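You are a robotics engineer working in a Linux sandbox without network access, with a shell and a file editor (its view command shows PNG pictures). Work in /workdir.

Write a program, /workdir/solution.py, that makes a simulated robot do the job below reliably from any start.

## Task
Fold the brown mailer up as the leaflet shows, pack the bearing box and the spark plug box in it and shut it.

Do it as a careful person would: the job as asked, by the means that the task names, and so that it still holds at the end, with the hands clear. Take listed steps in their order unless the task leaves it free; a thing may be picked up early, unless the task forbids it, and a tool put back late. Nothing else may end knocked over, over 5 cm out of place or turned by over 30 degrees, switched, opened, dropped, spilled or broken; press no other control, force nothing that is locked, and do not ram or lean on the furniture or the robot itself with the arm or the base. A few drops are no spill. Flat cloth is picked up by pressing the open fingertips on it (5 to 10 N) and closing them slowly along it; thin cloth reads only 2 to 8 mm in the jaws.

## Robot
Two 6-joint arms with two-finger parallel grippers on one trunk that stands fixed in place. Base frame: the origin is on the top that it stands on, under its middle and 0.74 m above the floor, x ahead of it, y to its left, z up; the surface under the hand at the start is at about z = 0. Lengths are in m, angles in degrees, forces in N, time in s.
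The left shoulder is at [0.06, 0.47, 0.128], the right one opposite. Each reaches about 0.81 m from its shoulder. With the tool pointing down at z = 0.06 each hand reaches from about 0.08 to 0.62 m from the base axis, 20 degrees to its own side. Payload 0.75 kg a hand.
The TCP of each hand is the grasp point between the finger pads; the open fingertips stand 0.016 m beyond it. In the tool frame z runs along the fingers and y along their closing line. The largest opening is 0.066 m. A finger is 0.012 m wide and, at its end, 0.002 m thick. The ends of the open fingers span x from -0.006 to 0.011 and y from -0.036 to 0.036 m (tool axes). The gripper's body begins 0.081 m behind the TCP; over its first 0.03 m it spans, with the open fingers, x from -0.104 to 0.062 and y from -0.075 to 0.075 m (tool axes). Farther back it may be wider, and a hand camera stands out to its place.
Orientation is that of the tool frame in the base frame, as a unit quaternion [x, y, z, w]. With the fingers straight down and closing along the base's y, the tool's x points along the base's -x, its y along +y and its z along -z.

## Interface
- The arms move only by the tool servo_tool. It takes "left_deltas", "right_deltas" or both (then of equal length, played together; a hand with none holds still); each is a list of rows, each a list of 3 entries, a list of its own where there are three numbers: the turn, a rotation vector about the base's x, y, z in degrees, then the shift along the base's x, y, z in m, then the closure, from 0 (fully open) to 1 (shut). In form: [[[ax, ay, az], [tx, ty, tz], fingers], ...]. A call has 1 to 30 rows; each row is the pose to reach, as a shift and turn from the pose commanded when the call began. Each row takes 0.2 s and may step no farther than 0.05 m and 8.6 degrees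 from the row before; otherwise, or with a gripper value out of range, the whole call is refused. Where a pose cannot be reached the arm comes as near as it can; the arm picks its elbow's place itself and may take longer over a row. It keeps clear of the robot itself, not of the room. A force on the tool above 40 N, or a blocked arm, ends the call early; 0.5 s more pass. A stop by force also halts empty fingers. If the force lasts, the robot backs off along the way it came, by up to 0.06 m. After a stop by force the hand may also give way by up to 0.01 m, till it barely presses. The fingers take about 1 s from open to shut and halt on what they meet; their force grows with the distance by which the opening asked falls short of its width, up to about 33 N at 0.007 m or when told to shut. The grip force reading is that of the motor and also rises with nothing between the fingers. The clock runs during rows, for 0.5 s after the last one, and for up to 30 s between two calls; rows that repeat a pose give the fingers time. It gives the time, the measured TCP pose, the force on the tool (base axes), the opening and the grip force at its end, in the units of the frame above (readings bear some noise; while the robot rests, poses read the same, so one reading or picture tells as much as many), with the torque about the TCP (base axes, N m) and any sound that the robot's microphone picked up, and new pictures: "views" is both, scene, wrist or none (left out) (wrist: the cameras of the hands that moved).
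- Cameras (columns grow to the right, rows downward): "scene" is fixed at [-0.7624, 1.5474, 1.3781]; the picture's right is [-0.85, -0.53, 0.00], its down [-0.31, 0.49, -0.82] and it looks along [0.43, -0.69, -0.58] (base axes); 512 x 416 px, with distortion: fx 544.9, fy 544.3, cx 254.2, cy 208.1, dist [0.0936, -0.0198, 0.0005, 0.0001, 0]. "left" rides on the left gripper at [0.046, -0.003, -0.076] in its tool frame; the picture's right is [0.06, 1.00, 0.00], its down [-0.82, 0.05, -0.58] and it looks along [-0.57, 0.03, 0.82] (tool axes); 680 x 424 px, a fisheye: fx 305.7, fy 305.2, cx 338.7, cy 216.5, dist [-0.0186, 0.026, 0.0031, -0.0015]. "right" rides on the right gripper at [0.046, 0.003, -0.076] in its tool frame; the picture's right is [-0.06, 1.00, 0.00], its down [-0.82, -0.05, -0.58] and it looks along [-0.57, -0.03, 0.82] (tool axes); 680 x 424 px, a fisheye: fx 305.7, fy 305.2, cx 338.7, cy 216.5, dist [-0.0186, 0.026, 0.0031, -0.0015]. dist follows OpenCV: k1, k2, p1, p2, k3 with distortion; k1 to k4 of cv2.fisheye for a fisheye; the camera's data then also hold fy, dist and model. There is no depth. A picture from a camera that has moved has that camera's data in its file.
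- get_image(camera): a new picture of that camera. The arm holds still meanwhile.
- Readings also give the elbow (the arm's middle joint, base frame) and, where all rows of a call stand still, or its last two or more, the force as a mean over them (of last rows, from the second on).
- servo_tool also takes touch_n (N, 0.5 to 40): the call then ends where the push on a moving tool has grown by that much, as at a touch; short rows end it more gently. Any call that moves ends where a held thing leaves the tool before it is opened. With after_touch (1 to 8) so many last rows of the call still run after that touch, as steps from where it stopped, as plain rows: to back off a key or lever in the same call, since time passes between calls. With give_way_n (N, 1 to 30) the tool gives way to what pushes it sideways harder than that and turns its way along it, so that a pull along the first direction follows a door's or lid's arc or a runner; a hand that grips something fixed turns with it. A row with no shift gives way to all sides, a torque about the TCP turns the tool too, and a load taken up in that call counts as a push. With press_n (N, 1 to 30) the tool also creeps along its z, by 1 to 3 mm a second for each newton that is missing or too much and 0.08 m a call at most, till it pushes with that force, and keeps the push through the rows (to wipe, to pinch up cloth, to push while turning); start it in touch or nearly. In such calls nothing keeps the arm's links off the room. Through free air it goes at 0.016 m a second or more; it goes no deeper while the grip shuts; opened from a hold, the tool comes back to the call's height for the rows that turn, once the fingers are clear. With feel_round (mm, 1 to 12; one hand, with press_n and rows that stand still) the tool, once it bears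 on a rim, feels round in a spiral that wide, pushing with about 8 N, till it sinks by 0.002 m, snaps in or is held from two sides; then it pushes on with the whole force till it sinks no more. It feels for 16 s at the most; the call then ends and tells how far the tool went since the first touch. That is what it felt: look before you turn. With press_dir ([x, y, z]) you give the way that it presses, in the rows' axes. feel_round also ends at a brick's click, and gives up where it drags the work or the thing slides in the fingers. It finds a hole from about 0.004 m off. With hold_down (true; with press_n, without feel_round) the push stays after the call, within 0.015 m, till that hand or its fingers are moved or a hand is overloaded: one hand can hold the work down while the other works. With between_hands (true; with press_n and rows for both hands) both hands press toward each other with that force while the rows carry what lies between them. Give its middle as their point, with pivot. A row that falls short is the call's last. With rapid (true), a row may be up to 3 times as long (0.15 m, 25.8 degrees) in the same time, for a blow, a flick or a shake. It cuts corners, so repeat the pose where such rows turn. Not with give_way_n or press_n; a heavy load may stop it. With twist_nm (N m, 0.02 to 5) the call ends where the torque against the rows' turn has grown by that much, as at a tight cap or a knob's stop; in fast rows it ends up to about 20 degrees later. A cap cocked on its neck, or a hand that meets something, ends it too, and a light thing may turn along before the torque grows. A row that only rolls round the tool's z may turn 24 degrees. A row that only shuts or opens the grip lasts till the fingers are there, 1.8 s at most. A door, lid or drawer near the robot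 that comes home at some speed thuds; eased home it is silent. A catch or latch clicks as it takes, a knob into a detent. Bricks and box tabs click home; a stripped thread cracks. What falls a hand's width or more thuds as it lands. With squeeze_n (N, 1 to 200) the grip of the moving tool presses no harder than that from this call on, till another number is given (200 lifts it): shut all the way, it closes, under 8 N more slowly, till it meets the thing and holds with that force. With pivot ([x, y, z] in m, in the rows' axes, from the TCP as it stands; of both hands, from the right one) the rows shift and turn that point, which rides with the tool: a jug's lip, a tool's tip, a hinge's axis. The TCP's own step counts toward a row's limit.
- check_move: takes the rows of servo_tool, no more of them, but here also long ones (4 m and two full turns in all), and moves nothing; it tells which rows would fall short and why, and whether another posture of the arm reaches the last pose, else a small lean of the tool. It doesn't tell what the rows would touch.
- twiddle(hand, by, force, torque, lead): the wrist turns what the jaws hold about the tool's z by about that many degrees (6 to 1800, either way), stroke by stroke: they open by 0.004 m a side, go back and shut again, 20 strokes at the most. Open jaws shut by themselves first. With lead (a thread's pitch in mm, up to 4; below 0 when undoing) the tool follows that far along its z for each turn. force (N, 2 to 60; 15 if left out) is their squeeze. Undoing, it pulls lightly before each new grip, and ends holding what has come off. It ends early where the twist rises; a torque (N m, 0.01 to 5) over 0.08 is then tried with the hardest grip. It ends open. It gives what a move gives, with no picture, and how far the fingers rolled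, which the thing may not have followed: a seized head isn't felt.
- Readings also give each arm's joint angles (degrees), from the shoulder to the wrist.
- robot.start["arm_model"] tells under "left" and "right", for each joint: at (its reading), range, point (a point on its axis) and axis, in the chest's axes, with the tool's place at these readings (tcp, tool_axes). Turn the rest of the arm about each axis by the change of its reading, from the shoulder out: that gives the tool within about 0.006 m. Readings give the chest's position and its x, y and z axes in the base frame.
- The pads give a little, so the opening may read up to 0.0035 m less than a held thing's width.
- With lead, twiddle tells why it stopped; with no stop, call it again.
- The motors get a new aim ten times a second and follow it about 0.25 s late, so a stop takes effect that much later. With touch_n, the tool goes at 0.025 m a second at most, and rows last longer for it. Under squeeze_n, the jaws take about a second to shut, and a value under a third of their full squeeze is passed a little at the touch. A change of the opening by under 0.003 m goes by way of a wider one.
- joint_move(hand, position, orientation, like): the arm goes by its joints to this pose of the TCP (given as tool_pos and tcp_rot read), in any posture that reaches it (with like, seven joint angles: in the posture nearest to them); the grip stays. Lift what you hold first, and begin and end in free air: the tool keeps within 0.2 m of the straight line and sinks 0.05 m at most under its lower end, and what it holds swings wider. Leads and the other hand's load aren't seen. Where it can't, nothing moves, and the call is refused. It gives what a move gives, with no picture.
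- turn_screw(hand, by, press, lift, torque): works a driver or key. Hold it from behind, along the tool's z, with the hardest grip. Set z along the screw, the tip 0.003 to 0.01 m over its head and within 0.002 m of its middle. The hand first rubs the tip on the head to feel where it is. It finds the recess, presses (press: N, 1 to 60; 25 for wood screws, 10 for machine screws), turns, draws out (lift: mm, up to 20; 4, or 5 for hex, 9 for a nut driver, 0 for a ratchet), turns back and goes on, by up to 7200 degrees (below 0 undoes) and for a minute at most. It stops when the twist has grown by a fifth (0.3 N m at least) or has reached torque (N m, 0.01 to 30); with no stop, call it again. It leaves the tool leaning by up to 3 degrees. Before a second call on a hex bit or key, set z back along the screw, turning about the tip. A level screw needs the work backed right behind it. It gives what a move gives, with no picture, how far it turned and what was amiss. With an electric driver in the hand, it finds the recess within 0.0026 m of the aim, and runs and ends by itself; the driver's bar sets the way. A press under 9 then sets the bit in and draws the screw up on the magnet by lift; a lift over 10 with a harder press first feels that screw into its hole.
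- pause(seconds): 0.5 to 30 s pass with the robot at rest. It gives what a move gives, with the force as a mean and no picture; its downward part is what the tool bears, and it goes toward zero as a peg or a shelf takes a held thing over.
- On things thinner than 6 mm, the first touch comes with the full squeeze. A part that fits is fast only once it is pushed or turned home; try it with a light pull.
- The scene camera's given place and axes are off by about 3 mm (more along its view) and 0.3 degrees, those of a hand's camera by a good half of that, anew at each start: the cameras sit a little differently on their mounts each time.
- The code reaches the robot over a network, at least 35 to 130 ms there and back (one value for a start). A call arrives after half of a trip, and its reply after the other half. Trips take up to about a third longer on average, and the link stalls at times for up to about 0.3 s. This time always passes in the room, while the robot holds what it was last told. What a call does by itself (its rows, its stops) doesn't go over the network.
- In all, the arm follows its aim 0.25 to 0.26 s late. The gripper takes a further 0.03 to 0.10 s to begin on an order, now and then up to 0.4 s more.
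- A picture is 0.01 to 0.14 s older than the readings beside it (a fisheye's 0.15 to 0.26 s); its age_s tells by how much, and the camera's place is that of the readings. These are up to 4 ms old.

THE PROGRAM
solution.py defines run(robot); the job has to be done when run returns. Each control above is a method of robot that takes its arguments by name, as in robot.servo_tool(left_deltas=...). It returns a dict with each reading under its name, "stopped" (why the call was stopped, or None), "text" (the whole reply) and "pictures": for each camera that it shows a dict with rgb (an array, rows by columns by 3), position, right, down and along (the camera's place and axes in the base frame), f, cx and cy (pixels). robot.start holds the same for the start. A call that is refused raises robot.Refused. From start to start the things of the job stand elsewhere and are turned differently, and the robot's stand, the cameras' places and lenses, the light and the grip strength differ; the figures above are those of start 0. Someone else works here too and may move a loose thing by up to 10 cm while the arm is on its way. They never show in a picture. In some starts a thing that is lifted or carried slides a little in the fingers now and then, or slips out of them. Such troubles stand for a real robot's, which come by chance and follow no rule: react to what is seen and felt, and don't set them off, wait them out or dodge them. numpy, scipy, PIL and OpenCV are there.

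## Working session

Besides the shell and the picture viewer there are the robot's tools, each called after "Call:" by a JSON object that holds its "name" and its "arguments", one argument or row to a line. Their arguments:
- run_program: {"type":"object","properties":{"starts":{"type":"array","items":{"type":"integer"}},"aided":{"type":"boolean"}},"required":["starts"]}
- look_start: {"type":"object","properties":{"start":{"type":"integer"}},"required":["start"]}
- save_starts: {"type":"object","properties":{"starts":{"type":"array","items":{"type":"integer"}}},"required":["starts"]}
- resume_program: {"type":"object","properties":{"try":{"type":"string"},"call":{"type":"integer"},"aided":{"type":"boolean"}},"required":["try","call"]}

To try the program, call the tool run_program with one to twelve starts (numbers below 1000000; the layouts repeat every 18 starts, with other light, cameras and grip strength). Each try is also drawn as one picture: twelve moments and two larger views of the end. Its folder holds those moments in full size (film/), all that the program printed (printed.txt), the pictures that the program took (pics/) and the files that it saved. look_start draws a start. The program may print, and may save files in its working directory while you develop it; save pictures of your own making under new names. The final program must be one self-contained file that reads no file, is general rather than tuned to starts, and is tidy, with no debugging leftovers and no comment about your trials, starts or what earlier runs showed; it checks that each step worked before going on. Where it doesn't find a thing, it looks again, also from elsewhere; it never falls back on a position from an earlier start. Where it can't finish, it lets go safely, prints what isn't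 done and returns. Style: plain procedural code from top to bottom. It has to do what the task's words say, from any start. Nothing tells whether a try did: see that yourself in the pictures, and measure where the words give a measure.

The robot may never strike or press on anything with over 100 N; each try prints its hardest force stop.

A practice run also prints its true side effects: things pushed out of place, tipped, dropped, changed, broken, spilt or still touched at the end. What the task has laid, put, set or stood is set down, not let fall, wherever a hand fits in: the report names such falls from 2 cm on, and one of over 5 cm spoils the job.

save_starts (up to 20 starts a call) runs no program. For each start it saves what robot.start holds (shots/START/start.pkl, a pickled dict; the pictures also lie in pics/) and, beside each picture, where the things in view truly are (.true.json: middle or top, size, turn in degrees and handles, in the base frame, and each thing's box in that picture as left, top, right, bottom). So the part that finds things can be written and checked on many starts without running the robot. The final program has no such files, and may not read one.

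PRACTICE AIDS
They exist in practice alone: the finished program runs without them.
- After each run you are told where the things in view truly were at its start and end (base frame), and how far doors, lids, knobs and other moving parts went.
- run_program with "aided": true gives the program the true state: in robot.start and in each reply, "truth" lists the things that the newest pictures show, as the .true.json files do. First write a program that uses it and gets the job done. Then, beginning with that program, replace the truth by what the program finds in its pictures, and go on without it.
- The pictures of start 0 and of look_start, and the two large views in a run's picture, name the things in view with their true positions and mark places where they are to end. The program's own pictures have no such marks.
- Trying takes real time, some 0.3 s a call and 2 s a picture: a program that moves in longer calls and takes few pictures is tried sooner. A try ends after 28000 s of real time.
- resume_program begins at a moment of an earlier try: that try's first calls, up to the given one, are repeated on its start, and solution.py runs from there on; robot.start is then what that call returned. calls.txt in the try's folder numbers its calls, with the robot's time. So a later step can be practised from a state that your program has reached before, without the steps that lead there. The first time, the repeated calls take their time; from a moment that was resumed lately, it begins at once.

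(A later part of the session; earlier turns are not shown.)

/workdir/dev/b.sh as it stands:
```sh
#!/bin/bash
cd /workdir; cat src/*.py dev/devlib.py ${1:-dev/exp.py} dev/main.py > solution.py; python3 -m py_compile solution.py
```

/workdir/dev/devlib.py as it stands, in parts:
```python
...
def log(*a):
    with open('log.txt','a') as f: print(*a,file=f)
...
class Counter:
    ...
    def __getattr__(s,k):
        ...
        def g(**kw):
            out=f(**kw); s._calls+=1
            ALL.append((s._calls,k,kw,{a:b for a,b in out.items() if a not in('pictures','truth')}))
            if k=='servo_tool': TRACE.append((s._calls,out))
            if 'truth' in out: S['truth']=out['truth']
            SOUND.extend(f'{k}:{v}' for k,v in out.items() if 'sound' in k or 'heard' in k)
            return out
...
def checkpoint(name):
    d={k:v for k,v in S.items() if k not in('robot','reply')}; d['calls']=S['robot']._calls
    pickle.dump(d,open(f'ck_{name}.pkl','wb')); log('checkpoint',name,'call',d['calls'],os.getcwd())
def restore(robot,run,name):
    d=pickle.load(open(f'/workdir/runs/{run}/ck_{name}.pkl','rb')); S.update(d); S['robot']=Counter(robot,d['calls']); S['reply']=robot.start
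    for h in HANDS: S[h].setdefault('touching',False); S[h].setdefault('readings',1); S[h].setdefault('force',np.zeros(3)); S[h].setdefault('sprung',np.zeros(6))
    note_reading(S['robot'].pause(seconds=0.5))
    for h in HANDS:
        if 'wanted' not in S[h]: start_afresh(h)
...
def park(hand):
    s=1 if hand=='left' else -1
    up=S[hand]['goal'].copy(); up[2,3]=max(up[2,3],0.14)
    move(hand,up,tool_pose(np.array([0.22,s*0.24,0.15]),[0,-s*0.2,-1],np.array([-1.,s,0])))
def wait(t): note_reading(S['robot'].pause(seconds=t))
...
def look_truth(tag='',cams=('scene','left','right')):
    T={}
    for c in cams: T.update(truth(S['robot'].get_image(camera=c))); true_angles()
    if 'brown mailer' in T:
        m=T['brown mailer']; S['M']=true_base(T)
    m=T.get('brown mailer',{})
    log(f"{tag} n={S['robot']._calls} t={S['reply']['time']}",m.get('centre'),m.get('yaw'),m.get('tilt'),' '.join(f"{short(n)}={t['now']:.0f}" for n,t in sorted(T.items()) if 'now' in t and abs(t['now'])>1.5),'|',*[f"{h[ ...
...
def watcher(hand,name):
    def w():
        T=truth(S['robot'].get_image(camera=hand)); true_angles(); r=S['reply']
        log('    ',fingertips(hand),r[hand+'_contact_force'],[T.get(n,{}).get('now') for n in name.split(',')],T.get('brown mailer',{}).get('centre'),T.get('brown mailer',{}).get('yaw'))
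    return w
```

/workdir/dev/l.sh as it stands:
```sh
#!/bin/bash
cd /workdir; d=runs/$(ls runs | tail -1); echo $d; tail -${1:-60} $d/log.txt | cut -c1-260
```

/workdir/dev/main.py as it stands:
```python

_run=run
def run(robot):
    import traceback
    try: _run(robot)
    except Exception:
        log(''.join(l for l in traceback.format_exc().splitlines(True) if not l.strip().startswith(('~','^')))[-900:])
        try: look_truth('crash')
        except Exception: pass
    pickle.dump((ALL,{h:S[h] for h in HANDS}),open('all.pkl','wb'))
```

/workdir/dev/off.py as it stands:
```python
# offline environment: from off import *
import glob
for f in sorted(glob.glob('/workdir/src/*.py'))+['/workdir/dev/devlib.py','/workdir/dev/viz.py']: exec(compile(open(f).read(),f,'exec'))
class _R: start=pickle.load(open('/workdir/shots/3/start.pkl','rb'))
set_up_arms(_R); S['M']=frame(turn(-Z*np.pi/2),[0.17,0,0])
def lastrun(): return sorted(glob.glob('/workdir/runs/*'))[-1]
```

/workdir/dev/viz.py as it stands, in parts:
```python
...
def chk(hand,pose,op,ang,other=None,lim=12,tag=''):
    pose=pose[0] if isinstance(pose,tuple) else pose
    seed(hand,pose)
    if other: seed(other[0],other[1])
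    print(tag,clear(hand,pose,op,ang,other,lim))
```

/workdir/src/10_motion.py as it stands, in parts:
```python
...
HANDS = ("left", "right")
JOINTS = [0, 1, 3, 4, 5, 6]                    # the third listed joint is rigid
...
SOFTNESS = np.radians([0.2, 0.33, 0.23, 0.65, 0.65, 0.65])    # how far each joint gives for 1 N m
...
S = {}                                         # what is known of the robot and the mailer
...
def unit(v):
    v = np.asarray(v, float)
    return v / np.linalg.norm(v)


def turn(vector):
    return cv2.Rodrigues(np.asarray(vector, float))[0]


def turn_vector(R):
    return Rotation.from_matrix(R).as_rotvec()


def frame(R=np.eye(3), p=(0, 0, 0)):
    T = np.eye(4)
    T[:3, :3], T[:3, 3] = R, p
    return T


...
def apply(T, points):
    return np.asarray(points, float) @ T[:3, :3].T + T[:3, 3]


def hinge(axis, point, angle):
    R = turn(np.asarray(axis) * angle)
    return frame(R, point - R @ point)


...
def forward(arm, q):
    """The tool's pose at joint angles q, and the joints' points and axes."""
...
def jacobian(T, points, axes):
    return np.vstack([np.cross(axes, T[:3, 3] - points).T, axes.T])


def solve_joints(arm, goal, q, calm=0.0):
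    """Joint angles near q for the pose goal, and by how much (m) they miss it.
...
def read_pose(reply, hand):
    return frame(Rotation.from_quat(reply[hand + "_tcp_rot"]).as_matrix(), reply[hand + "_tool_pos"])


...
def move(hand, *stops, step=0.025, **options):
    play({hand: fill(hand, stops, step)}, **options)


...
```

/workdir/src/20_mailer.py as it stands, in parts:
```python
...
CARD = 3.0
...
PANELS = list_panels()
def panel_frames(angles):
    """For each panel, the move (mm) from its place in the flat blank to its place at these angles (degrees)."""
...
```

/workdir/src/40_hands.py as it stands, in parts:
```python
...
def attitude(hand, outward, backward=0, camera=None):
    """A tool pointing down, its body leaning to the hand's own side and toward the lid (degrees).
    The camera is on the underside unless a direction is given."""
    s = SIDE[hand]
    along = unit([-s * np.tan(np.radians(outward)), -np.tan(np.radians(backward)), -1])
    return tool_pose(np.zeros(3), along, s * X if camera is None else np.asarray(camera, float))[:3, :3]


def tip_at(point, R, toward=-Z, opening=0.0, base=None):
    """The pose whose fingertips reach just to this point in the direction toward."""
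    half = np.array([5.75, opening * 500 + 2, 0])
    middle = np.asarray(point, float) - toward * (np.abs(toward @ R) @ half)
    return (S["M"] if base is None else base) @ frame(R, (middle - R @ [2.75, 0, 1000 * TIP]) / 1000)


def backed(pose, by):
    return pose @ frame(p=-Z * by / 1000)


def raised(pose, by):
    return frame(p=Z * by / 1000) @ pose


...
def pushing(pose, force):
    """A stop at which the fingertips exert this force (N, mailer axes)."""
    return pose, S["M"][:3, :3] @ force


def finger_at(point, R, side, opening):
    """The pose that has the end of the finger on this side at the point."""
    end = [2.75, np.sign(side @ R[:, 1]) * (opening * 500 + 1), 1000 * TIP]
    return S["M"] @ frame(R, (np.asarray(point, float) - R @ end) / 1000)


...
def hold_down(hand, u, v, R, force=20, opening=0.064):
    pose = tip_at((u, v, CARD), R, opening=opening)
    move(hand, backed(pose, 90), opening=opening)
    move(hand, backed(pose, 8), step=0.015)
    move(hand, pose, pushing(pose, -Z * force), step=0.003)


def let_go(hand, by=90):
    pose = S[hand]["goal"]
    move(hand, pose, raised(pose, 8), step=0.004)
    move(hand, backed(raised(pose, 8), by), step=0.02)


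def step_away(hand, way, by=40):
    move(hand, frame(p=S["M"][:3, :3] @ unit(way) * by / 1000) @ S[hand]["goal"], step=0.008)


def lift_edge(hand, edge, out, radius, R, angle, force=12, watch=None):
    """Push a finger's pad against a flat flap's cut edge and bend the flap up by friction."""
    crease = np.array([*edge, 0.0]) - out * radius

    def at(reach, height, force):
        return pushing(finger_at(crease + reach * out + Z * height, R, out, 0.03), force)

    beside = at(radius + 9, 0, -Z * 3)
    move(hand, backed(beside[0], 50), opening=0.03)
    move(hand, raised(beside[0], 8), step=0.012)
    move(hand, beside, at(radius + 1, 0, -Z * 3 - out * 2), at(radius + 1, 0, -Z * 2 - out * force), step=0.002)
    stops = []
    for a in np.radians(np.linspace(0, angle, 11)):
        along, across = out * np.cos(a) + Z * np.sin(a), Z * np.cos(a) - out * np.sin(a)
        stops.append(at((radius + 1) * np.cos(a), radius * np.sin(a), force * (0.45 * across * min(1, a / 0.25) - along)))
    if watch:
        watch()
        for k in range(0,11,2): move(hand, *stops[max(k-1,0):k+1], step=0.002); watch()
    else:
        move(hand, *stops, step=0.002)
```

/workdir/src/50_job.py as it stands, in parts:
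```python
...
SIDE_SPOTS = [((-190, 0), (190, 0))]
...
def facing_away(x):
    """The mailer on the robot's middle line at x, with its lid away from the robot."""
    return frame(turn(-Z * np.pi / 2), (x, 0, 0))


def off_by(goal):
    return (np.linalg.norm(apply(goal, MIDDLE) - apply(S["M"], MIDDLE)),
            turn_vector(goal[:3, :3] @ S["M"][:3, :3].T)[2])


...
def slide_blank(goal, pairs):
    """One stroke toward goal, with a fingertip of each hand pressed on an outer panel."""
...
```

```bash
cd /workdir && dev/l.sh
```

```text
runs/031_start7
start n=82 t=143.9 [0.152, 0.003, 0.002] -91.0 0  | l:[-2.7  1.4  0.1] r:[ 0.3 -0.8 -1.3]
held n=88 t=152.1 [0.152, 0.002, 0.002] -92.0 0  | l:[ 1.2  1.1 -0.8] r:[ 0.8 -0.4 -0.4]
     [104.9 184.1  32. ] [5.4, 4.1, -2.1] [0.0] [0.152, 0.003, 0.002] -92.0
  free n=96 t=167.3 [0.152, 0.003, 0.002] -92.0 0  | l:[ 0.9  1.3 -1. ] r:[-2.5  0.5 -7.2]
held n=104 t=179.9 [0.151, 0.003, 0.002] -91.0 0  | l:[ 1.   2.1 -0.9] r:[-1.2  0.5 -5.4]
checkpoint b call 104 /workdir/runs/031_start7
Traceback (most recent call last):
  File "solution.py", line 546, in run
    try: _run(robot)
  File "solution.py", line 530, in run
    move('right',at(0,160,dz=30)); move('right',at(0,146,dz=6),at(0,146,f=-2),step=0.004); move('right',at(0,126,f=-1,fu=2),step=0.002); W()
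  File "solution.py", line 212, in move
    play({hand: fill(hand, stops, step)}, **options)
  File "solution.py", line 193, in play
    raise Failed(reply["stopped"] or short[0])
<run_path>.Failed: stopped in row 11 (left hand): the force on the tool passed its limit at 40 N (the readings are from after the stop); the commanded pose is now the measured one

crash n=110 t=187.6 [0.152, 0.002, 0.002] -89.0 0  | l:[ 2.1  3.  -0.9] r:[0. 0. 0.]
```

```bash
cd /workdir && python3 - <<'E'
s=open('dev/devlib.py').read()
s=s.replace("ALL.append((s._calls,k,kw,{a:b for a,b in out.items() if a not in('pictures','truth')}))","ALL.append((s._calls,k,kw,{'aims':{h:S[h]['aim'].copy() for h in HANDS},**{a:b for a,b in out.items() if a not in('pictures','truth')}}))")
s+='''def place(x,y,pairs=None):
    goal=facing_away(x); goal[1,3]=y
    for k in range(4):
        d,a=off_by(goal)
        if d<0.008 and abs(a)<0.04: break
        slide_blank(goal,pairs or SIDE_SPOTS); look_truth('slid')
'''
open('dev/devlib.py','w').write(s)
s=open('src/40_hands.py').read()
i=s.index('def lift_edge')
s=s[:i]+'''def swing(axis, point, angle):
    """The move (mailer frame, mm) of a flap that turns about its crease by this angle (degrees)."""
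    return hinge(axis, np.array([*point, CARD / 2]), np.radians(angle))


def lift_edge(hand, edge, out, flap, R, angle, force, moment, watch=None):
    """Push a finger's pad against a flat flap's cut edge and bend the flap up by friction."""
    edge = np.array([*edge, 0.0]) + out

    def at(point, force):
        return pushing(finger_at(point, R, out, 0.03), force)

    beside = at(edge + out * 8, -Z * 3)
    move(hand, backed(beside[0], 50), opening=0.03)
    move(hand, raised(beside[0], 8), step=0.012)
    move(hand, beside, at(edge, -Z * 3 - out * 2), at(edge, -Z * 2 - out * force), step=0.002)
    _, crease, away, _ = PANELS[flap]
    lift = moment * 1000 / ((edge[:2] - crease) @ away)
    stops = []
    for a in np.linspace(0, angle, 11):
        T = panel_frames({flap: a})[flap]
        stops.append(at(apply(T, edge), T[:3, :3] @ (Z * lift * min(1, a / 16) - out * force)))
    if watch:
        watch()
        for k in range(0,11,2): move(hand, *stops[max(k-1,0):k+1], step=0.003); watch()
    else:
        move(hand, *stops, step=0.003)


def push_stops(flap, spot, R, states, force):
    """Stops for a fingertip that pushes on this spot of a flap's outer face through these states."""
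    stops = []
    for angles in states:
        T = panel_frames(angles)[flap]
        stops.append(pushing(tip_at(apply(T, [*spot, 0]), R, T[:3, 2]), T[:3, 2] * force))
    return stops
'''
open('src/40_hands.py','w').write(s)
E
cd dev; cat > t9.py <<'E'
from off import *
S['M']=facing_away(0.105); S['M'][1,3]=0.05
H=('left',tip_at((0,5,3),attitude('left',35,-12),opening=0.064),0.064)
for b in (0,45,90): chk(*H,{'back wall':b},lim=30,tag=f'holder {b}')
out=unit([0.33,0.944,0])
for cam in (X,-X):
  R=attitude('right',15,22,cam)
  for a in (0,20,45):
    T=panel_frames({'back wall':a})['back wall']; chk('right',finger_at(apply(T,[93,219,0]),R,out,0.03),0.03,{'back wall':a},H,lim=20,tag=f'{cam} {a}')
for R in (attitude('right',50,45,-Y+X*0),attitude('right',50,45,X),attitude('right',50,45,Y),attitude('right',60,50,X)):
  print()
  for a in (20,50,95):
    chk('right',push_stops('lid',(60,215),R,[{'back wall':a}],0)[0],0,{'back wall':a},H,lim=20,tag=f'{a}')
E
python3 t9.py
```

```text
holder 0 q=[ 88.   9. 130. -57.  10.  47.]  low=root-1:30 {'base': 'finger-1:-0', 'front wall': 'finger-1:15', 'back wall': 'finger+1:17', 'mastfoot': 'finger-1:21'}
holder 45 q=[ 88.   9. 130. -57.  10.  47.]  low=root-1:30 {'base': 'finger-1:-0', 'front wall': 'finger-1:15', 'back wall': 'finger+1:18', 'mastfoot': 'finger-1:21'}
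holder 90 q=[ 88.   9. 130. -57.  10.  47.]  low=root-1:30 {'base': 'finger-1:-0', 'front wall': 'finger-1:15', 'back wall': 'root+1:0', 'lid': 'rail:-1', 'tuck flap': 'rail:24', 'left back ear': 'root+1:20', 'left lid wing': 'rail:-1', 'mastfoot': 'finger-1:21'}
[1. 0. 0.] 0 q=[ 49.  37.  78.  27.  70. -49.]  low=root-1:32 {'lid': 'finger-1:4', 'tuck flap': 'finger-1:9', 'right lid wing': 'finger-1:-1'}
[1. 0. 0.] 20 q=[ 50.  32.  76.  26.  76. -45.]  low=root-1:88 {'lid': 'finger-1:4', 'tuck flap': 'finger-1:7', 'right lid wing': 'finger-1:-1'}
[1. 0. 0.] 45 q=[ 53.  24.  78.  26.  81. -39.]  low=root-1:148 {'lid': 'finger-1:4', 'tuck flap': 'root-1:4', 'right lid wing': 'finger-1:-0'}
[-1. -0. -0.] 0 q=[ 49.  37.  80.  27.  70. 130.]  low=root+1:31 {'lid': 'finger+1:5', 'tuck flap': 'finger+1:10', 'right lid wing': 'finger+1:-1'}
[-1. -0. -0.] 20 q=[ 50.  31.  78.  27.  76. 134.]  low=root+1:87 {'lid': 'finger+1:5', 'tuck flap': 'finger+1:10', 'right lid wing': 'finger+1:-1'}
[-1. -0. -0.] 45 q=[ 53.  23.  79.  26.  80. 140.]  low=root+1:147 {'lid': 'finger+1:5', 'tuck flap': 'root+1:6', 'right lid wing': 'finger+1:-0'}

20 q=[41. 39. 82. 62. 73. -3.]  low=rail:34 {'lid': 'finger-1:-4', 'tuck flap': 'finger+1:-3', 'right lid wing': 'finger-1:-3'}
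50 q=[44. 27. 89. 62. 73.  4.]  low=rail:102 {'lid': 'finger+1:-3', 'tuck flap': 'finger+1:-7', 'right lid wing': 'finger-1:2'}
95 q=[ 57.  11. 105.  65.  63.   9.]  low=rail:144 {'lid': 'finger-1:0', 'tuck flap': 'finger+1:4', 'right lid wing': 'finger-1:5'}

20 q=[ 41.  39.  82.  62.  73. -59.]  low=rail:40 {'lid': 'finger-1:-2', 'tuck flap': 'finger-1:-8', 'right lid wing': 'finger+1:1'}
50 q=[ 45.  27.  89.  61.  73. -53.]  low=rail:110 {'lid': 'finger+1:-4', 'tuck flap': 'finger+1:-5', 'right lid wing': 'finger+1:2'}
95 q=[ 57.  11. 105.  65.  63. -48.]  low=rail:149 {'lid': 'finger+1:0', 'tuck flap': 'finger+1:3', 'right lid wing': 'finger+1:4'}

20 q=[  41.   38.   84.   62.   72. -174.] UNREACH 4 low=rail:39 {'lid': 'finger+1:-4', 'tuck flap': 'finger-1:-3', 'right lid wing': 'finger+1:-4'}
50 q=[  45.   26.   90.   62.   72. -174.] UNREACH 1 low=rail:106 {'lid': 'finger-1:-4', 'tuck flap': 'finger-1:-7', 'right lid wing': 'finger+1:-1'}
95 q=[  57.   11.  106.   65.   62. -171.]  low=rail:147 {'lid': 'finger+1:0', 'tuck flap': 'finger-1:3', 'right lid wing': 'finger+1:4'}

20 q=[ 40.  38.  89.  72.  71. -65.]  low=rail:25 {'lid': 'finger+1:-2', 'tuck flap': 'finger-1:-5', 'right lid wing': 'finger+1:-1'}
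50 q=[ 43.  26.  96.  72.  70. -59.]  low=rail:94 {'lid': 'finger+1:-5', 'tuck flap': 'finger+1:-6', 'right lid wing': 'finger+1:-0'}
95 q=[ 56.  10. 112.  77.  60. -56.]  low=rail:134 {'lid': 'finger+1:0', 'tuck flap': 'finger+1:3', 'right lid wing': 'finger+1:4'}
```

```bash
cd /workdir && python3 - <<'E'
s=open('src/40_hands.py').read()
s=s.replace('''    def at(point, force):
        return pushing(finger_at(point, R, out, 0.03), force)
''','''    def at(point, force, R=R):
        return pushing(finger_at(point, R, out, 0.03), force)
''')
s=s.replace('''(Z * lift * min(1, a / 16) - out * force)))''','''(Z * lift * min(1, a / 16) - out * force),
                        panel_frames({flap: max(0, a - 15) * 0.75})[flap][:3, :3] @ R))''')
s=s.replace('''        move(hand, *stops, step=0.003)

''','''        move(hand, *stops, step=0.003)
    return stops

''')
open('src/40_hands.py','w').write(s)
E
cd dev; cat > t9.py <<'E'
from off import *
S['M']=facing_away(0.105); S['M'][1,3]=0.05
H=('left',tip_at((0,5,3),attitude('left',35,-12),opening=0.064),0.064)
out=unit([0.33,0.944,0])
for cam in (X,-X):
  R=attitude('right',20,22,cam)
  for a in (0,20,45,75):
    T=panel_frames({'back wall':a})['back wall']; chk('right',finger_at(apply(T,[95,218.5,0]),panel_frames({'back wall':max(0,a-15)*.75})['back wall'][:3,:3]@R,out,0.03),0.03,{'back wall':a},H,lim=30,tag=f'{cam} {a}')
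E
python3 t9.py; cd ..; cat > dev/exp.py <<'E'
def run(robot):
    restore(robot,'023_start7','a'); look_truth('start')
    place(0.105,0.05); checkpoint('a')
    hold_down('left',0,5,attitude('left',35,-12),16); look_truth('held'); log(S['reply']['left_contact_force'])
    R=attitude('right',20,22,X); W=watcher('right','right lid wing,lid,back wall')
    st=lift_edge('right',(95,217.5),unit([0.33,0.944,0]),'back wall',R,75,11,0.6,W); look_truth('up'); log(S['reply']['left_contact_force'])
    wait(8)
    move('right',*st[::-1][1:5],step=0.006); W()
    step_away('right',[1,1,1],50); look_truth('  free')
    let_go('left'); park('left'); park('right'); look_truth('parked'); checkpoint('b')
    place(0.215,0.05); checkpoint('c')
E
dev/b.sh
```

```text
[1. 0. 0.] 0 q=[ 48.  35.  84.  32.  65. -53.]  low=root-1:30 {'lid': 'finger-1:7', 'tuck flap': 'finger-1:11', 'right lid wing': 'finger-1:-1'}
[1. 0. 0.] 20 q=[ 50.  27.  84.  28.  68. -48.]  low=root-1:87 {'lid': 'finger-1:7', 'tuck flap': 'finger-1:11', 'right lid wing': 'finger-1:-1'}
[1. 0. 0.] 45 q=[ 61.  13.  94.  10.  57. -34.]  low=root+1:156 {'lid': 'finger-1:7', 'tuck flap': 'finger-1:11', 'right lid wing': 'finger-1:-0'}
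[1. 0. 0.] 75 q=[ 82.   3. 103. -24.  53.  -1.]  low=root+1:174 {'lid': 'finger-1:7', 'tuck flap': 'finger-1:10', 'right lid wing': 'finger-1:-0'}
[-1. -0. -0.] 0 q=[ 47.  34.  85.  32.  65. 126.]  low=root+1:28 {'lid': 'finger+1:7', 'tuck flap': 'finger+1:12', 'right lid wing': 'finger+1:-1'}
[-1. -0. -0.] 20 q=[ 49.  27.  86.  28.  67. 131.]  low=root+1:86 {'lid': 'finger+1:7', 'tuck flap': 'finger+1:12', 'right lid wing': 'finger+1:-1'}
[-1. -0. -0.] 45 q=[ 61.  12.  96.  10.  56. 146.]  low=root-1:155 {'lid': 'finger+1:7', 'tuck flap': 'finger+1:12', 'right lid wing': 'finger+1:-0'}
[-1. -0. -0.] 75 q=[ 82.   2. 105. -24.  53. 174.] UNREACH 2 low=root-1:173 {'lid': 'finger+1:6', 'tuck flap': 'finger+1:11', 'right lid wing': 'finger+1:-0'}
```

Call:
{"name": "resume_program", "arguments": {
  "try": "runs/023_start7",
  "call": 78,
  "aided": true
}}

```text
start 7: the program ran to its end; ended at 245 s after 70 calls; force stops 0; side effects: none; picture: runs/032_start7/film.png
truly, at the start (base frame, m): brown mailer middle [0.175, 0.055, 0.002], turned 107.0 degrees; bearing box middle [0.296, 0.347, 0.009], turned -43.0 degrees; brown mailer inside top [0.171, 0.053, 0.003], turned 107.0 degrees; spark plug box middle [0.167, -0.367, 0.011], turned 121.0 degrees; brown mailer left front ear middle [0.291, -0.03, 0.002], turned to -0.0 degrees (shut 90.0, open 0.0); brown mailer left wall top middle [0.222, -0.098, 0.002], turned to 0.0 degrees (shut 90.0, open 0.0); brown mailer left inner wall middle [0.232, -0.131, 0.002], turned to 0.0 degrees (shut 90.0, open 0.0); brown mailer left outer wall middle [0.211, -0.065, 0.002], turned to -0.0 degrees (shut 90.0, open 0.0); brown mailer right front ear middle [0.224, 0.19, 0.002], turned to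 -0.0 degrees (shut 90.0, open 0.0); brown mailer front wall middle [0.259, 0.08, 0.002], turned to 0.0 degrees (shut 90.0, open 0.0); brown mailer left back ear middle [0.126, -0.081, 0.002], turned to 0.0 degrees (shut 90.0, open 0.0); brown mailer right wall top middle [0.128, 0.207, 0.002], turned to 0.0 degrees (shut 90.0, open 0.0); brown mailer right outer wall middle [0.138, 0.174, 0.002], turned to -0.0 degrees (shut 90.0, open 0.0); brown mailer right inner wall middle [0.118, 0.24, 0.002], turned to 0.0 degrees (shut 90.0, open 0.0); brown mailer back wall middle [0.09, 0.029, 0.002], turned to -0.0 degrees (shut 90.0, open 0.0); brown mailer left lid wing middle [0.038, -0.097, 0.002], turned to 0.0 degrees (shut 90.0, open 0.0)
truly, at the end (base frame, m): brown mailer middle [0.214, 0.052, 0.002], turned -90.0 degrees; bearing box middle [0.296, 0.347, 0.009], turned -43.0 degrees; brown mailer inside top [0.218, 0.052, 0.003], turned -90.0 degrees; spark plug box middle [0.167, -0.367, 0.011], turned 121.0 degrees; brown mailer right inner wall middle [0.215, -0.142, 0.002], turned to 0.0 degrees (shut 90.0, open 0.0); brown mailer left inner wall middle [0.212, 0.246, 0.002], turned to 0.1 degrees (shut 90.0, open 0.0); brown mailer right wall top middle [0.215, -0.108, 0.002], turned to -0.0 degrees (shut 90.0, open 0.0); brown mailer left wall top middle [0.213, 0.212, 0.002], turned to -0.1 degrees (shut 90.0, open 0.0); brown mailer left outer wall middle [0.213, 0.177, 0.002], turned to 0.0 degrees (shut 90.0, open 0.0); brown mailer right outer wall middle [0.214, -0.073, 0.002], turned to -0.0 degrees (shut 90.0, open 0.0); brown mailer left back ear middle [0.299, 0.167, 0.002], turned to 0.2 degrees (shut 90.0, open 0.0); brown mailer right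 back ear middle [0.301, -0.063, 0.002], turned to 0.2 degrees (shut 90.0, open 0.0); brown mailer right front ear middle [0.128, -0.064, 0.002], turned to 0.2 degrees (shut 90.0, open 0.0); brown mailer left front ear middle [0.126, 0.166, 0.002], turned to 0.0 degrees (shut 90.0, open 0.0); brown mailer left lid wing middle [0.388, 0.158, 0.002], turned to 0.2 degrees (shut 90.0, open 0.0); brown mailer right lid wing middle [0.389, -0.052, 0.002], turned to 0.0 degrees (shut 90.0, open 0.0)
truly, parts that move: brown mailer left front ear turns from 90 (shut) to 0 (open) degrees: -0 at the start, -0 to -0 on the way, 0 at the end; brown mailer left wall top turns from 90 (shut) to 0 (open) degrees: 0 at the start, -0.1 to 0 on the way, -0.1 at the end; brown mailer left inner wall turns from 90 (shut) to 0 (open) degrees: 0 at the start, 0 to 0.1 on the way, 0.1 at the end; brown mailer left outer wall turns from 90 (shut) to 0 (open) degrees: -0 at the start, -0 to -0 on the way, 0 at the end; brown mailer right front ear turns from 90 (shut) to 0 (open) degrees: -0 at the start, -0 to 0.3 on the way, 0.2 at the end; brown mailer front wall turns from 90 (shut) to 0 (open) degrees: 0 at the start, 0 to 0.1 on the way, 0.1 at the end; brown mailer left back ear turns from 90 (shut) to 0 (open) degrees: 0 at the start, 0 to 0.3 on the way, 0.2 at the end; brown mailer right wall top turns from 90 (shut) to 0 (open) degrees: 0 at the start, -0.2 to 0 on the way, -0 at the end
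```

```bash
cd /workdir && dev/l.sh
```

```text
runs/032_start7
start n=82 t=143.9 [0.152, 0.003, 0.002] -91.0 0  | l:[-2.7  1.4  0.1] r:[ 0.3 -0.8 -1.3]
slid n=91 t=156.3 [0.113, 0.051, 0.002] -91.0 0  | l:[1.1 1.4 0.6] r:[ 0.7 -0.1 -3.2]
checkpoint a call 91 /workdir/runs/032_start7
held n=97 t=164.7 [0.113, 0.051, 0.002] -91.0 0  | l:[ 1.2  1.7 -2.2] r:[ 0.8  0.5 -2.3]
[-1.1, -5.0, 16.6]
     [ 98.6 204.    5.8] [-2.6, -13.1, 2.1] [-0.0, -0.0, -0.0] [0.113, 0.051, 0.002] -91.0
     [ 98.8 204.    5.3] [3.4, -6.9, 2.5] [0.0, -0.0, -0.0] [0.113, 0.051, 0.002] -91.0
     [ 91.7 182.9  38.9] [-0.2, 0.3, -3.3] [-0.0, -0.0, 0.0] [0.113, 0.051, 0.002] -91.0
     [ 93.1 166.6  69.8] [-1.2, -2.3, -4.8] [-0.0, -0.0, 0.0] [0.113, 0.051, 0.002] -91.0
     [ 92.9 143.1  97. ] [3.9, 6.4, -1.1] [-0.0, -0.0, 0.0] [0.113, 0.051, 0.002] -91.0
     [ 94.  112.8 117.5] [2.3, 5.3, -2.0] [-0.0, -0.0, -0.0] [0.113, 0.051, 0.002] -91.0
     [ 96.1  77.4 129.2] [0.3, 1.5, -1.4] [-0.0, -0.0, -0.0] [0.113, 0.051, 0.002] -91.0
up n=116 t=194.3 [0.113, 0.051, 0.002] -91.0 0  | l:[ 1.4  1.5 -2. ] r:[ -7.7  -0.6 -22.2]
[-2.2, 0.0, 16.6]
     [ 93.5 143.  104.4] [-1.0, -3.9, -1.4] [0.0, -0.0, -0.0] [0.113, 0.051, 0.002] -91.0
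  free n=123 t=209.9 [0.113, 0.051, 0.002] -91.0 0  | l:[ 1.3  1.8 -2.3] r:[-0.8  2.  -8.1]
parked n=130 t=221.0 [0.113, 0.05, 0.002] -91.0 0  | l:[-0.2 -0.6  0.9] r:[2.3 1.3 4. ]
checkpoint b call 130 /workdir/runs/032_start7
slid n=139 t=234.8 [0.206, 0.054, 0.002] -91.0 0  | l:[-0.9 -0.2 -1.1] r:[-0.2 -1.2 -2.8]
slid n=148 t=244.9 [0.214, 0.052, 0.002] -90.0 0  | l:[ 0.1  0.1 -1.2] r:[-0.5 -0.4 -1.6]
checkpoint c call 148 /workdir/runs/032_start7
```

```bash
cd /workdir/dev && cat > t10.py <<'E'
from off import *
np.set_printoptions(precision=2)
A,arms=pickle.load(open(lastrun()+'/all.pkl','rb')); S.update(arms); h=sys.argv[1]; arm=S[h]
def Q(o): q=np.radians(o[h+'_joint angles'])[JOINTS]; return (q+solve_joints(arm,read_pose(o,h),q)[0])/2
for c,k,kw,o in A:
    if k!='servo_tool' or h+'_deltas' not in kw or not int(sys.argv[2])<=c<=int(sys.argv[3]): continue
    q=Q(o); _,p,a=forward(arm,q); t=np.cross(a,p[4]-p)@o[h+'_contact_force']; t[3:]=a[3:]@o[h+'_wrist_torque']
    print(c,len(kw[h+'_deltas']),'q-aim',np.degrees(q-o['aims'][h]),'from force',np.degrees(SOFTNESS*t),'z',round(1000*(forward(arm,q)[0]-forward(arm,o['aims'][h])[0])[2,3],1))
E
python3 t10.py right 83 140
```

```text
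83 7 q-aim [ 0.39 -0.29  0.59 -0.22 -0.52  0.78] from force [ 0.   -0.3  -0.22 -0.05  0.23 -0.03] z -1.4
84 7 q-aim [ 0.19 -0.45  0.2  -0.21  0.18  0.18] from force [ 0.03 -0.05 -0.22 -0.03  0.17 -0.02] z 1.1
85 5 q-aim [ 0.27 -0.97 -0.05 -0.53  0.21  0.84] from force [-0.09 -1.12  0.07  0.03 -0.09  0.03] z 4.7
86 14 q-aim [-0.01 -0.79 -0.12 -0.68 -0.63  0.46] from force [-0.02 -0.88 -0.08 -0.04 -0.24 -0.04] z 5.6
87 5 q-aim [-0.04  0.76 -0.   -0.14 -0.46  0.01] from force [ 0.04  0.19 -0.1  -0.04  0.11 -0.03] z -3.9
88 5 q-aim [-0.06  0.61 -0.04 -0.14 -0.15  0.3 ] from force [ 0.02  0.35  0.02 -0.04 -0.04 -0.03] z -3.2
98 12 q-aim [-0.07  0.86 -0.35  0.6   0.62 -0.29] from force [-0.03 -0.33  0.33 -0.06 -0.25 -0.03] z -4.2
99 6 q-aim [-0.23  0.39  0.33  0.57  0.34 -0.47] from force [ 0.01 -0.39  0.43  0.07 -0.23  0.02] z -3.8
100 14 q-aim [-1.65 -0.46 -0.17 -0.19 -0.29 -0.16] from force [-0.72 -0.6   0.24 -0.07 -0.36  0.01] z 4.1
102 3 q-aim [-1.65 -0.04 -0.14 -0.4  -0.23 -0.14] from force [-0.7  -0.45 -0.07 -0.08 -0.06 -0.02] z 0.2
104 18 q-aim [-0.05  1.32 -0.07  0.39  0.09 -0.07] from force [ 0.03  0.52  0.21 -0.09 -0.14 -0.04] z -9.9
106 16 q-aim [-0.06  1.47 -0.3   0.27  0.39 -0.11] from force [-0.04  0.58  0.37 -0.02 -0.23 -0.03] z -10.2
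108 16 q-aim [-0.04  1.41 -0.43  0.34  0.18 -0.66] from force [-0.01  0.6  -0.1   0.03 -0.08 -0.01] z -8.7
110 16 q-aim [-0.07  1.22 -0.4   0.29  0.19 -0.62] from force [-0.02  0.63  0.01 -0.03  0.01 -0.  ] z -7.3
112 16 q-aim [-0.32  0.86 -0.06  0.73  0.01 -1.37] from force [-0.    0.27  0.06  0.06  0.26  0.03] z -6.6
118 18 q-aim [-0.2   0.47 -0.4   0.62  0.47 -0.58] from force [-0.09 -0.05  0.17  0.05  0.11 -0.  ] z -1.3
120 9 q-aim [ 0.03  1.39 -0.52  0.43  0.47 -0.4 ] from force [-0.01  0.46 -0.07 -0.06  0.04 -0.03] z -7.8
127 11 q-aim [ 0.44  0.24 -1.05 -0.92  0.66  0.48] from force [-0.03  0.34 -0.02 -0.01  0.01 -0.02] z 3.8
131 9 q-aim [ 0.61 -0.74 -0.5  -2.59  1.3   2.65] from force [-0.03 -0.18  0.11  0.07  0.05  0.04] z 4.6
132 7 q-aim [ 0.33 -0.72  0.09 -1.87  0.81  1.69] from force [ 0.04 -0.17  0.25  0.02  0.02  0.02] z 2.2
133 5 q-aim [ 0.45 -1.1  -0.1  -2.29  0.68  2.53] from force [-0.07 -0.55 -0.16  0.03  0.17  0.02] z 5.4
134 18 q-aim [ 0.48 -0.88 -0.1  -0.62  0.29  1.12] from force [ 0.14 -0.68 -0.03  0.   -0.03  0.  ] z 5.4
135 5 q-aim [ 0.28  0.22  0.19 -1.02 -0.08  1.21] from force [-0.02  0.39 -0.19 -0.03  0.11 -0.03] z -2.9
136 5 q-aim [ 0.03  0.45 -0.11 -0.38  0.31  0.29] from force [ 0.04  0.28 -0.03 -0.06  0.11 -0.04] z -2.7
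140 3 q-aim [ 0.05  0.33 -0.02 -0.31  0.14  0.27] from force [ 0.    0.37  0.05 -0.03  0.01 -0.01] z -2.3
```

```bash
cd /workdir/dev && cat > t11.py <<'E'
from off import *
from scipy.optimize import least_squares
np.set_printoptions(precision=2)
A,arms=pickle.load(open(lastrun()+'/all.pkl','rb')); S.update(arms); h=sys.argv[1]; arm=S[h]
def Q(o): q=np.radians(o[h+'_joint angles'])[JOINTS]; return (q+solve_joints(arm,read_pose(o,h),q)[0])/2
D=[(c,kw[h+'_deltas'][-1],o) for c,k,kw,o in A if k=='servo_tool' and h+'_deltas' in kw]
T=forward(arm,D[0][2]['aims'][h])[0]
for i,(c,d,o) in enumerate(D):
    if i: T=frame(turn(np.radians(d[0]))@T[:3,:3],T[:3,3]+d[1])
    q=Q(o); Tq,p,a=forward(arm,q); t=np.cross(a,p[4]-p)@o[h+'_contact_force']; t[3:]=a[3:]@o[h+'_wrist_torque']
    aim=solve_joints(arm,T,q)[0]; E=forward(arm,q-SOFTNESS*t)[0]
    print(c,'q',np.degrees(q).round(),'res',np.degrees(q-aim-SOFTNESS*t),'cart',(E-T)[:3,3]*1000,np.degrees(turn_vector(E[:3,:3]@T[:3,:3].T)).round(1))
E
python3 t11.py right; python3 t11.py left
```

```text
83 q [ 65. -17. 141.  18.  37.  17.] res [ 0.39  0.01  0.81 -0.17 -0.75  0.81] cart [-2.08 -2.2  -3.82] [-0.2  0.1 -0.5]
84 q [ 65.  -9. 145.  23.  26.  11.] res [ 0.29 -0.33  0.66 -0.16 -0.28  0.4 ] cart [-2.28 -2.74 -1.34] [-0.2  0.  -0. ]
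85 q [ 65.  -8. 146.  24.  24.  10.] res [ 0.53  0.15  0.22 -0.54 -0.01  1.02] cart [-2.74 -1.34 -1.95] [-0.5  0.2 -0. ]
86 q [ 79.  -1. 138.  13.  23.  33.] res [ 0.22  0.12  0.26 -0.76 -0.67  0.91] cart [ 0.21 -0.23 -1.33] [ 0.1 -0.4 -0.2]
87 q [ 79.  -2. 137.  13.  25.  33.] res [ 0.13  0.57  0.41 -0.24 -0.83  0.46] cart [-0.02 -1.21 -4.44] [-0.2 -0.1 -0.3]
88 q [ 79.  -9. 133.  11.  36.  36.] res [ 0.12  0.28  0.31 -0.26 -0.44  0.74] cart [-0.08 -0.85 -2.96] [-0.2  0.  -0.5]
98 q [ 41.  31.  80.  36.  73. -51.] res [-0.03  1.1  -0.08  0.62  0.29 -0.22] cart [-1.82  0.5  -7.59] [-0.3  1.3  0.1]
99 q [ 44.  34.  84.  38.  67. -51.] res [-0.24  0.99  0.27  0.64  0.2  -0.5 ] cart [-1.66 -1.95 -8.56] [-0.4  1.2  0. ]
100 q [ 45.  34.  85.  38.  65. -51.] res [-0.98  0.54 -0.1   0.12 -0.17 -0.3 ] cart [ 7.34 -4.04 -4.01] [-0.1  0.1 -0.9]
102 q [ 45.  34.  85.  38.  66. -51.] res [-0.99  0.8   0.26 -0.08 -0.42 -0.25] cart [ 6.78 -5.81 -8.33] [-0.6  0.3 -1. ]
104 q [ 47.  31.  84.  38.  70. -48.] res [-0.13  1.1   0.19  0.7  -0.07 -0.16] cart [-1.06 -0.1  -8.83] [-0.4  1.2 -0.3]
106 q [ 52.  21.  90.  29.  64. -42.] res [-0.07  1.13 -0.11  0.59  0.22 -0.19] cart [-1.09  0.61 -7.94] [-0.5  1.1  0. ]
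108 q [ 59.  13.  96.  17.  57. -32.] res [-0.08  1.    0.29  0.64 -0.24 -0.65] cart [-1.04  0.24 -9.05] [-0.6  0.8  0.3]
110 q [ 69.   7. 101.   2.  53. -18.] res [-0.09  0.75  0.24  0.6  -0.41 -0.42] cart [-0.72  0.73 -6.81] [-0.4  0.6  0.1]
112 q [ 80.   4. 105. -16.  53.  -0.] res [-0.33  0.74  0.52  0.83 -0.86 -0.91] cart [-0.26  0.19 -8.46] [-0.5  0.7  0.5]
118 q [ 59.  12.  96.  17.  57. -32.] res [-0.15  0.71  0.05  0.91 -0.15 -0.59] cart [-0.74  1.23 -5.11] [-0.   0.8  0.1]
120 q [ 53.   9.  94.  17.  62. -37.] res [-0.02  1.04  0.26  0.76 -0.07 -0.35] cart [-1.64  1.25 -9.01] [-0.5  1.2  0.1]
127 q [ 48. -21. 123.  13.  69.   5.] res [ 0.12  0.25  0.07  0.1  -0.41 -0.11] cart [ 0.24  1.41 -1.35] [ 0.1 -0.   0.1]
131 q [ 77. -11. 133.  10.  37.  35.] res [ 0.4   0.13  0.08 -1.06 -0.17  1.24] cart [-0.05 -0.42 -1.34] [-0.3 -0.4 -0.2]
132 q [ 77.  -4. 138.  13.  26.  31.] res [ 0.18  0.25  0.25 -0.21 -0.4   0.18] cart [-0.6  -0.83 -2.25] [-0.2 -0.1  0.1]
133 q [ 77.  -2. 139.  13.  24.  31.] res [ 0.46  0.19  0.39 -0.89 -0.52  1.2 ] cart [-1.36 -1.56 -2.54] [-0.3 -0.2 -0.1]
134 q [ 56.   5. 130.  27.  30.  -1.] res [ 0.28  0.45  0.22  0.66 -0.35 -0.1 ] cart [-2.53  0.44 -3.24] [-0.1  0.5 -0.2]
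135 q [ 55.   4. 129.  25.  32.   1.] res [ 0.23  0.43  0.72  0.19 -0.86  0.13] cart [-2.17 -1.89 -5.51] [-0.4  0.2 -0.3]
136 q [ 55.  -2. 125.  22.  41.   5.] res [-0.01  0.59  0.45  0.37 -0.54 -0.22] cart [-0.88 -0.9  -5.49] [-0.3  0.4 -0.2]
140 q [ 59.  -3. 127.  20.  40.  10.] res [ 0.05  0.43  0.46  0.37 -0.6  -0.21] cart [-1.   -0.59 -4.39] [-0.2  0.3 -0.1]
141 q [ 59.   2. 131.  24.  30.   6.] res [ 0.33  0.22  0.33 -0.16 -0.54  0.5 ] cart [-1.6  -0.46 -2.68] [-0.2 -0.  -0.2]
142 q [ 59.   4. 132.  26.  29.   3.] res [ 0.17  0.67  0.76  0.79 -0.63 -0.66] cart [-3.43 -2.98 -6.79] [-0.5  0.5  0. ]
143 q [ 57.   4. 130.  26.  30.   1.] res [ 0.57  0.43  0.02  0.17 -0.12  0.57] cart [-3.47  1.25 -2.55] [-0.2  0.5 -0.1]
144 q [ 57.   3. 130.  25.  31.   2.] res [ 0.14  0.43  0.33  0.14 -0.59  0.43] cart [-0.86 -0.69 -3.79] [-0.2  0.2 -0.5]
145 q [ 56.  -3. 126.  22.  40.   6.] res [ 0.07  0.23  0.56  0.42 -0.59  0.11] cart [-1.46 -0.82 -3.72] [-0.1  0.4 -0.4]
83 q [ 65. -14. 138.  12.  41.  16.] res [-0.07  0.01  0.17 -0.02  0.03 -0.01] cart [-0.14  1.19 -0.99] [0.2 0.1 0. ]
84 q [ 65.  -7. 142.  17.  29.  10.] res [-0.22  0.05  0.34  0.05 -0.25 -0.01] cart [ 0.46  1.92 -1.61] [0.1 0.  0.3]
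85 q [ 64.  -5. 143.  19.  28.   8.] res [-0.16  0.42  0.21 -0.   -0.12 -0.25] cart [ 0.05  2.06 -2.87] [ 0.5  0.1 -0.1]
86 q [ 74. -18. 156.  11.  26.  24.] res [-0.4  -0.39  0.3  -0.72 -0.11  0.56] cart [2.34 1.76 0.12] [-0.1 -0.4  0.4]
87 q [ 75. -21. 154.   9.  30.  26.] res [-0.05 -0.23  0.   -0.77  0.06  0.53] cart [1.46 0.36 0.69] [-0.  -0.4  0. ]
88 q [ 74. -30. 149.   6.  44.  30.] res [-0.36 -0.28  0.22 -0.23 -0.03 -0.14] cart [ 1.65  1.41 -0.15] [-0.  -0.3  0.1]
92 q [ 88. -10. 135. -23.  24.  14.] res [-0.47  0.22  0.53  0.71 -0.74 -1.2 ] cart [ 1.09  1.63 -3.8 ] [ 0.3  0.1 -0.4]
93 q [ 85.   8. 130. -41.  12.  31.] res [-0.53  0.33  0.44  0.13 -0.97 -0.42] cart [ 1.44  1.56 -3.63] [ 0.1  0.3 -0.2]
94 q [ 85.   9. 129. -53.  11.  45.] res [-0.61 -0.4   0.36 -1.53 -1.24  1.93] cart [ 1.71 -1.03  2.45] [-1.2  0.7  0.4]
124 q [ 86.   9. 129. -51.  12.  41.] res [-0.48  0.51  0.46 -1.25 -0.9   0.51] cart [ 1.64  1.9  -4.99] [ 0.3 -0.  -0.5]
125 q [ 88. -10. 134. -24.  25.  15.] res [-0.62  0.32  0.34  0.78 -0.67 -1.25] cart [ 1.99  0.86 -3.56] [ 0.3  0.1 -0.2]
126 q [ 50. -19. 121.   6.  72.   7.] res [-0.19  0.28 -0.18 -0.13  0.1  -0.  ] cart [ 1.49  0.3  -0.47] [0.2 0.  0.2]
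131 q [ 70. -28. 148.   8.  43.  24.] res [-0.11 -0.46  0.51 -0.2  -0.33  0.01] cart [ 0.45  1.78 -0.69] [-0.2 -0.3  0.1]
132 q [ 70. -19. 153.  13.  30.  19.] res [-0.22 -0.25  0.14 -0.49  0.2   0.06] cart [1.07 1.74 0.01] [ 0.2 -0.2 -0.1]
133 q [ 70. -16. 154.  15.  27.  17.] res [-0.42 -0.28  0.16 -0.12  0.09 -0.16] cart [1.4  1.33 0.32] [-0.  -0.1  0.2]
134 q [ 44.  -5. 143.  27.  34. -19.] res [-0.1   0.19  0.5   0.13 -0.33 -0.14] cart [-1.54  2.41 -2.79] [0.3 0.2 0.2]
135 q [ 43.  -7. 141.  25.  36. -17.] res [-0.35  0.56  0.18  0.49 -0.43 -0.66] cart [ 0.77  1.05 -3.03] [0.1 0.2 0.2]
136 q [ 44. -14. 137.  19.  47. -10.] res [-0.17  0.15  0.16  0.24 -0.4  -0.41] cart [ 0.72  0.11 -1.18] [-0.1 -0.1  0. ]
140 q [ 46. -17. 140.  18.  46.  -7.] res [-0.22  0.1   0.13  0.09 -0.2   0.14] cart [ 0.67  0.68 -0.98] [0.  0.1 0.5]
141 q [ 46.  -9. 144.  25.  35. -15.] res [-0.15  0.12  0.27  0.39 -0.18 -0.18] cart [-0.69  1.   -1.48] [0.  0.3 0.3]
142 q [ 46.  -7. 145.  26.  33. -17.] res [ 0.02  0.22  0.19 -0.07 -0.16  0.3 ] cart [-0.75  1.14 -1.75] [0.3 0.2 0.3]
143 q [ 45.  -6. 144.  26.  33. -17.] res [-0.23 -0.04  0.41  0.01 -0.26  0.  ] cart [-0.32  2.3  -1.43] [0.2 0.  0.3]
144 q [ 45.  -8. 142.  25.  36. -15.] res [-0.14  0.18  0.17  0.32 -0.2  -0.1 ] cart [-0.15  0.58 -1.34] [-0.   0.2  0.3]
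145 q [ 45. -15. 138.  19.  46.  -7.] res [-0.07 -0.01  0.12 -0.09 -0.47  0.2 ] cart [ 1.25  0.03 -0.37] [-0.1 -0.3  0.3]
```

```bash
cd /workdir/dev && cat > t11.py <<'E'
from off import *
np.set_printoptions(precision=2)
def weight(arm,q):
    T,p,a=forward(arm,q); out=[]
    for m,c,n in ((0.8,p[1]*0.33+p[2]*0.67,2),(0.75,p[2]*0.45+p[4]*0.55,3),(0.8,apply(T,[0,0,-0.11]),6)):
        t=np.cross(a,c-p)@[0,0,-9.81*m]; t[n:]=0; out.append(t)
    return np.array(out)
for run in sys.argv[1:]:
  A,arms=pickle.load(open(f'/workdir/runs/{run}/all.pkl','rb')); S.update(arms)
  for h in HANDS:
    arm=S[h]
    def Q(o): q=np.radians(o[h+'_joint angles'])[JOINTS]; return (q+solve_joints(arm,read_pose(o,h),q)[0])/2
    D=[(c,kw[h+'_deltas'][-1],o) for c,k,kw,o in A if k=='servo_tool' and h+'_deltas' in kw]
    T=forward(arm,D[0][2]['aims'][h])[0]; Rs=np.eye(3); rows=[];rhs=[]
    for i,(c,d,o) in enumerate(D):
        if i: T=frame(turn(np.radians(d[0]))@T[:3,:3],T[:3,3]+d[1]); Rs=turn(np.radians(d[0]))@Rs
        q=Q(o); Tq,p,a=forward(arm,q); t=np.cross(a,p[4]-p)@o[h+'_contact_force']; t[3:]=a[3:]@o[h+'_wrist_torque']
        if Tq[2,3]<0.025: continue
        E=forward(arm,q-SOFTNESS*t)[0]; J=jacobian(Tq,p,a); w=np.array([1e3]*3+[200]*3)
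        r=np.r_[(E-T)[:3,3],turn_vector(E[:3,:3]@T[:3,:3].T)]
        B=np.eye(6); B[3:,3:]=Rs; g=weight(arm,q).sum(0)*SOFTNESS
        rows.append(np.c_[B,J@g]*w[:,None]); rhs.append(r*w)
    M_,b=np.vstack(rows),np.concatenate(rhs)
    for n in (6,7):
        x=np.linalg.lstsq(M_[:,:n],b,rcond=None)[0]; print(run,h,len(rows),x[:3]*1000,np.degrees(x[3:6]),x[6:],'rms',(M_[:,:n]@x-b).reshape(-1,6).std(0))
E
python3 t11.py 032_start7
```

```text
032_start7 left 18 [ 0.94  0.95 -1.4 ] [-0.06  0.    0.12] [] rms [0.72 0.77 1.77 1.11 0.88 0.86]
032_start7 left 18 [ 1.48 -0.34  0.9 ] [-0.38 -0.27  0.18] [0.25] rms [0.53 0.76 1.6  1.16 0.71 0.76]
032_start7 right 27 [-0.67 -0.76 -5.16] [ 0.02  0.41 -0.19] [] rms [2.38 1.68 2.56 0.61 1.73 1.22]
032_start7 right 27 [0.36 1.05 0.36] [ 0.47 -0.18 -0.22] [0.35] rms [2.52 1.5  1.57 0.52 1.01 0.97]
```

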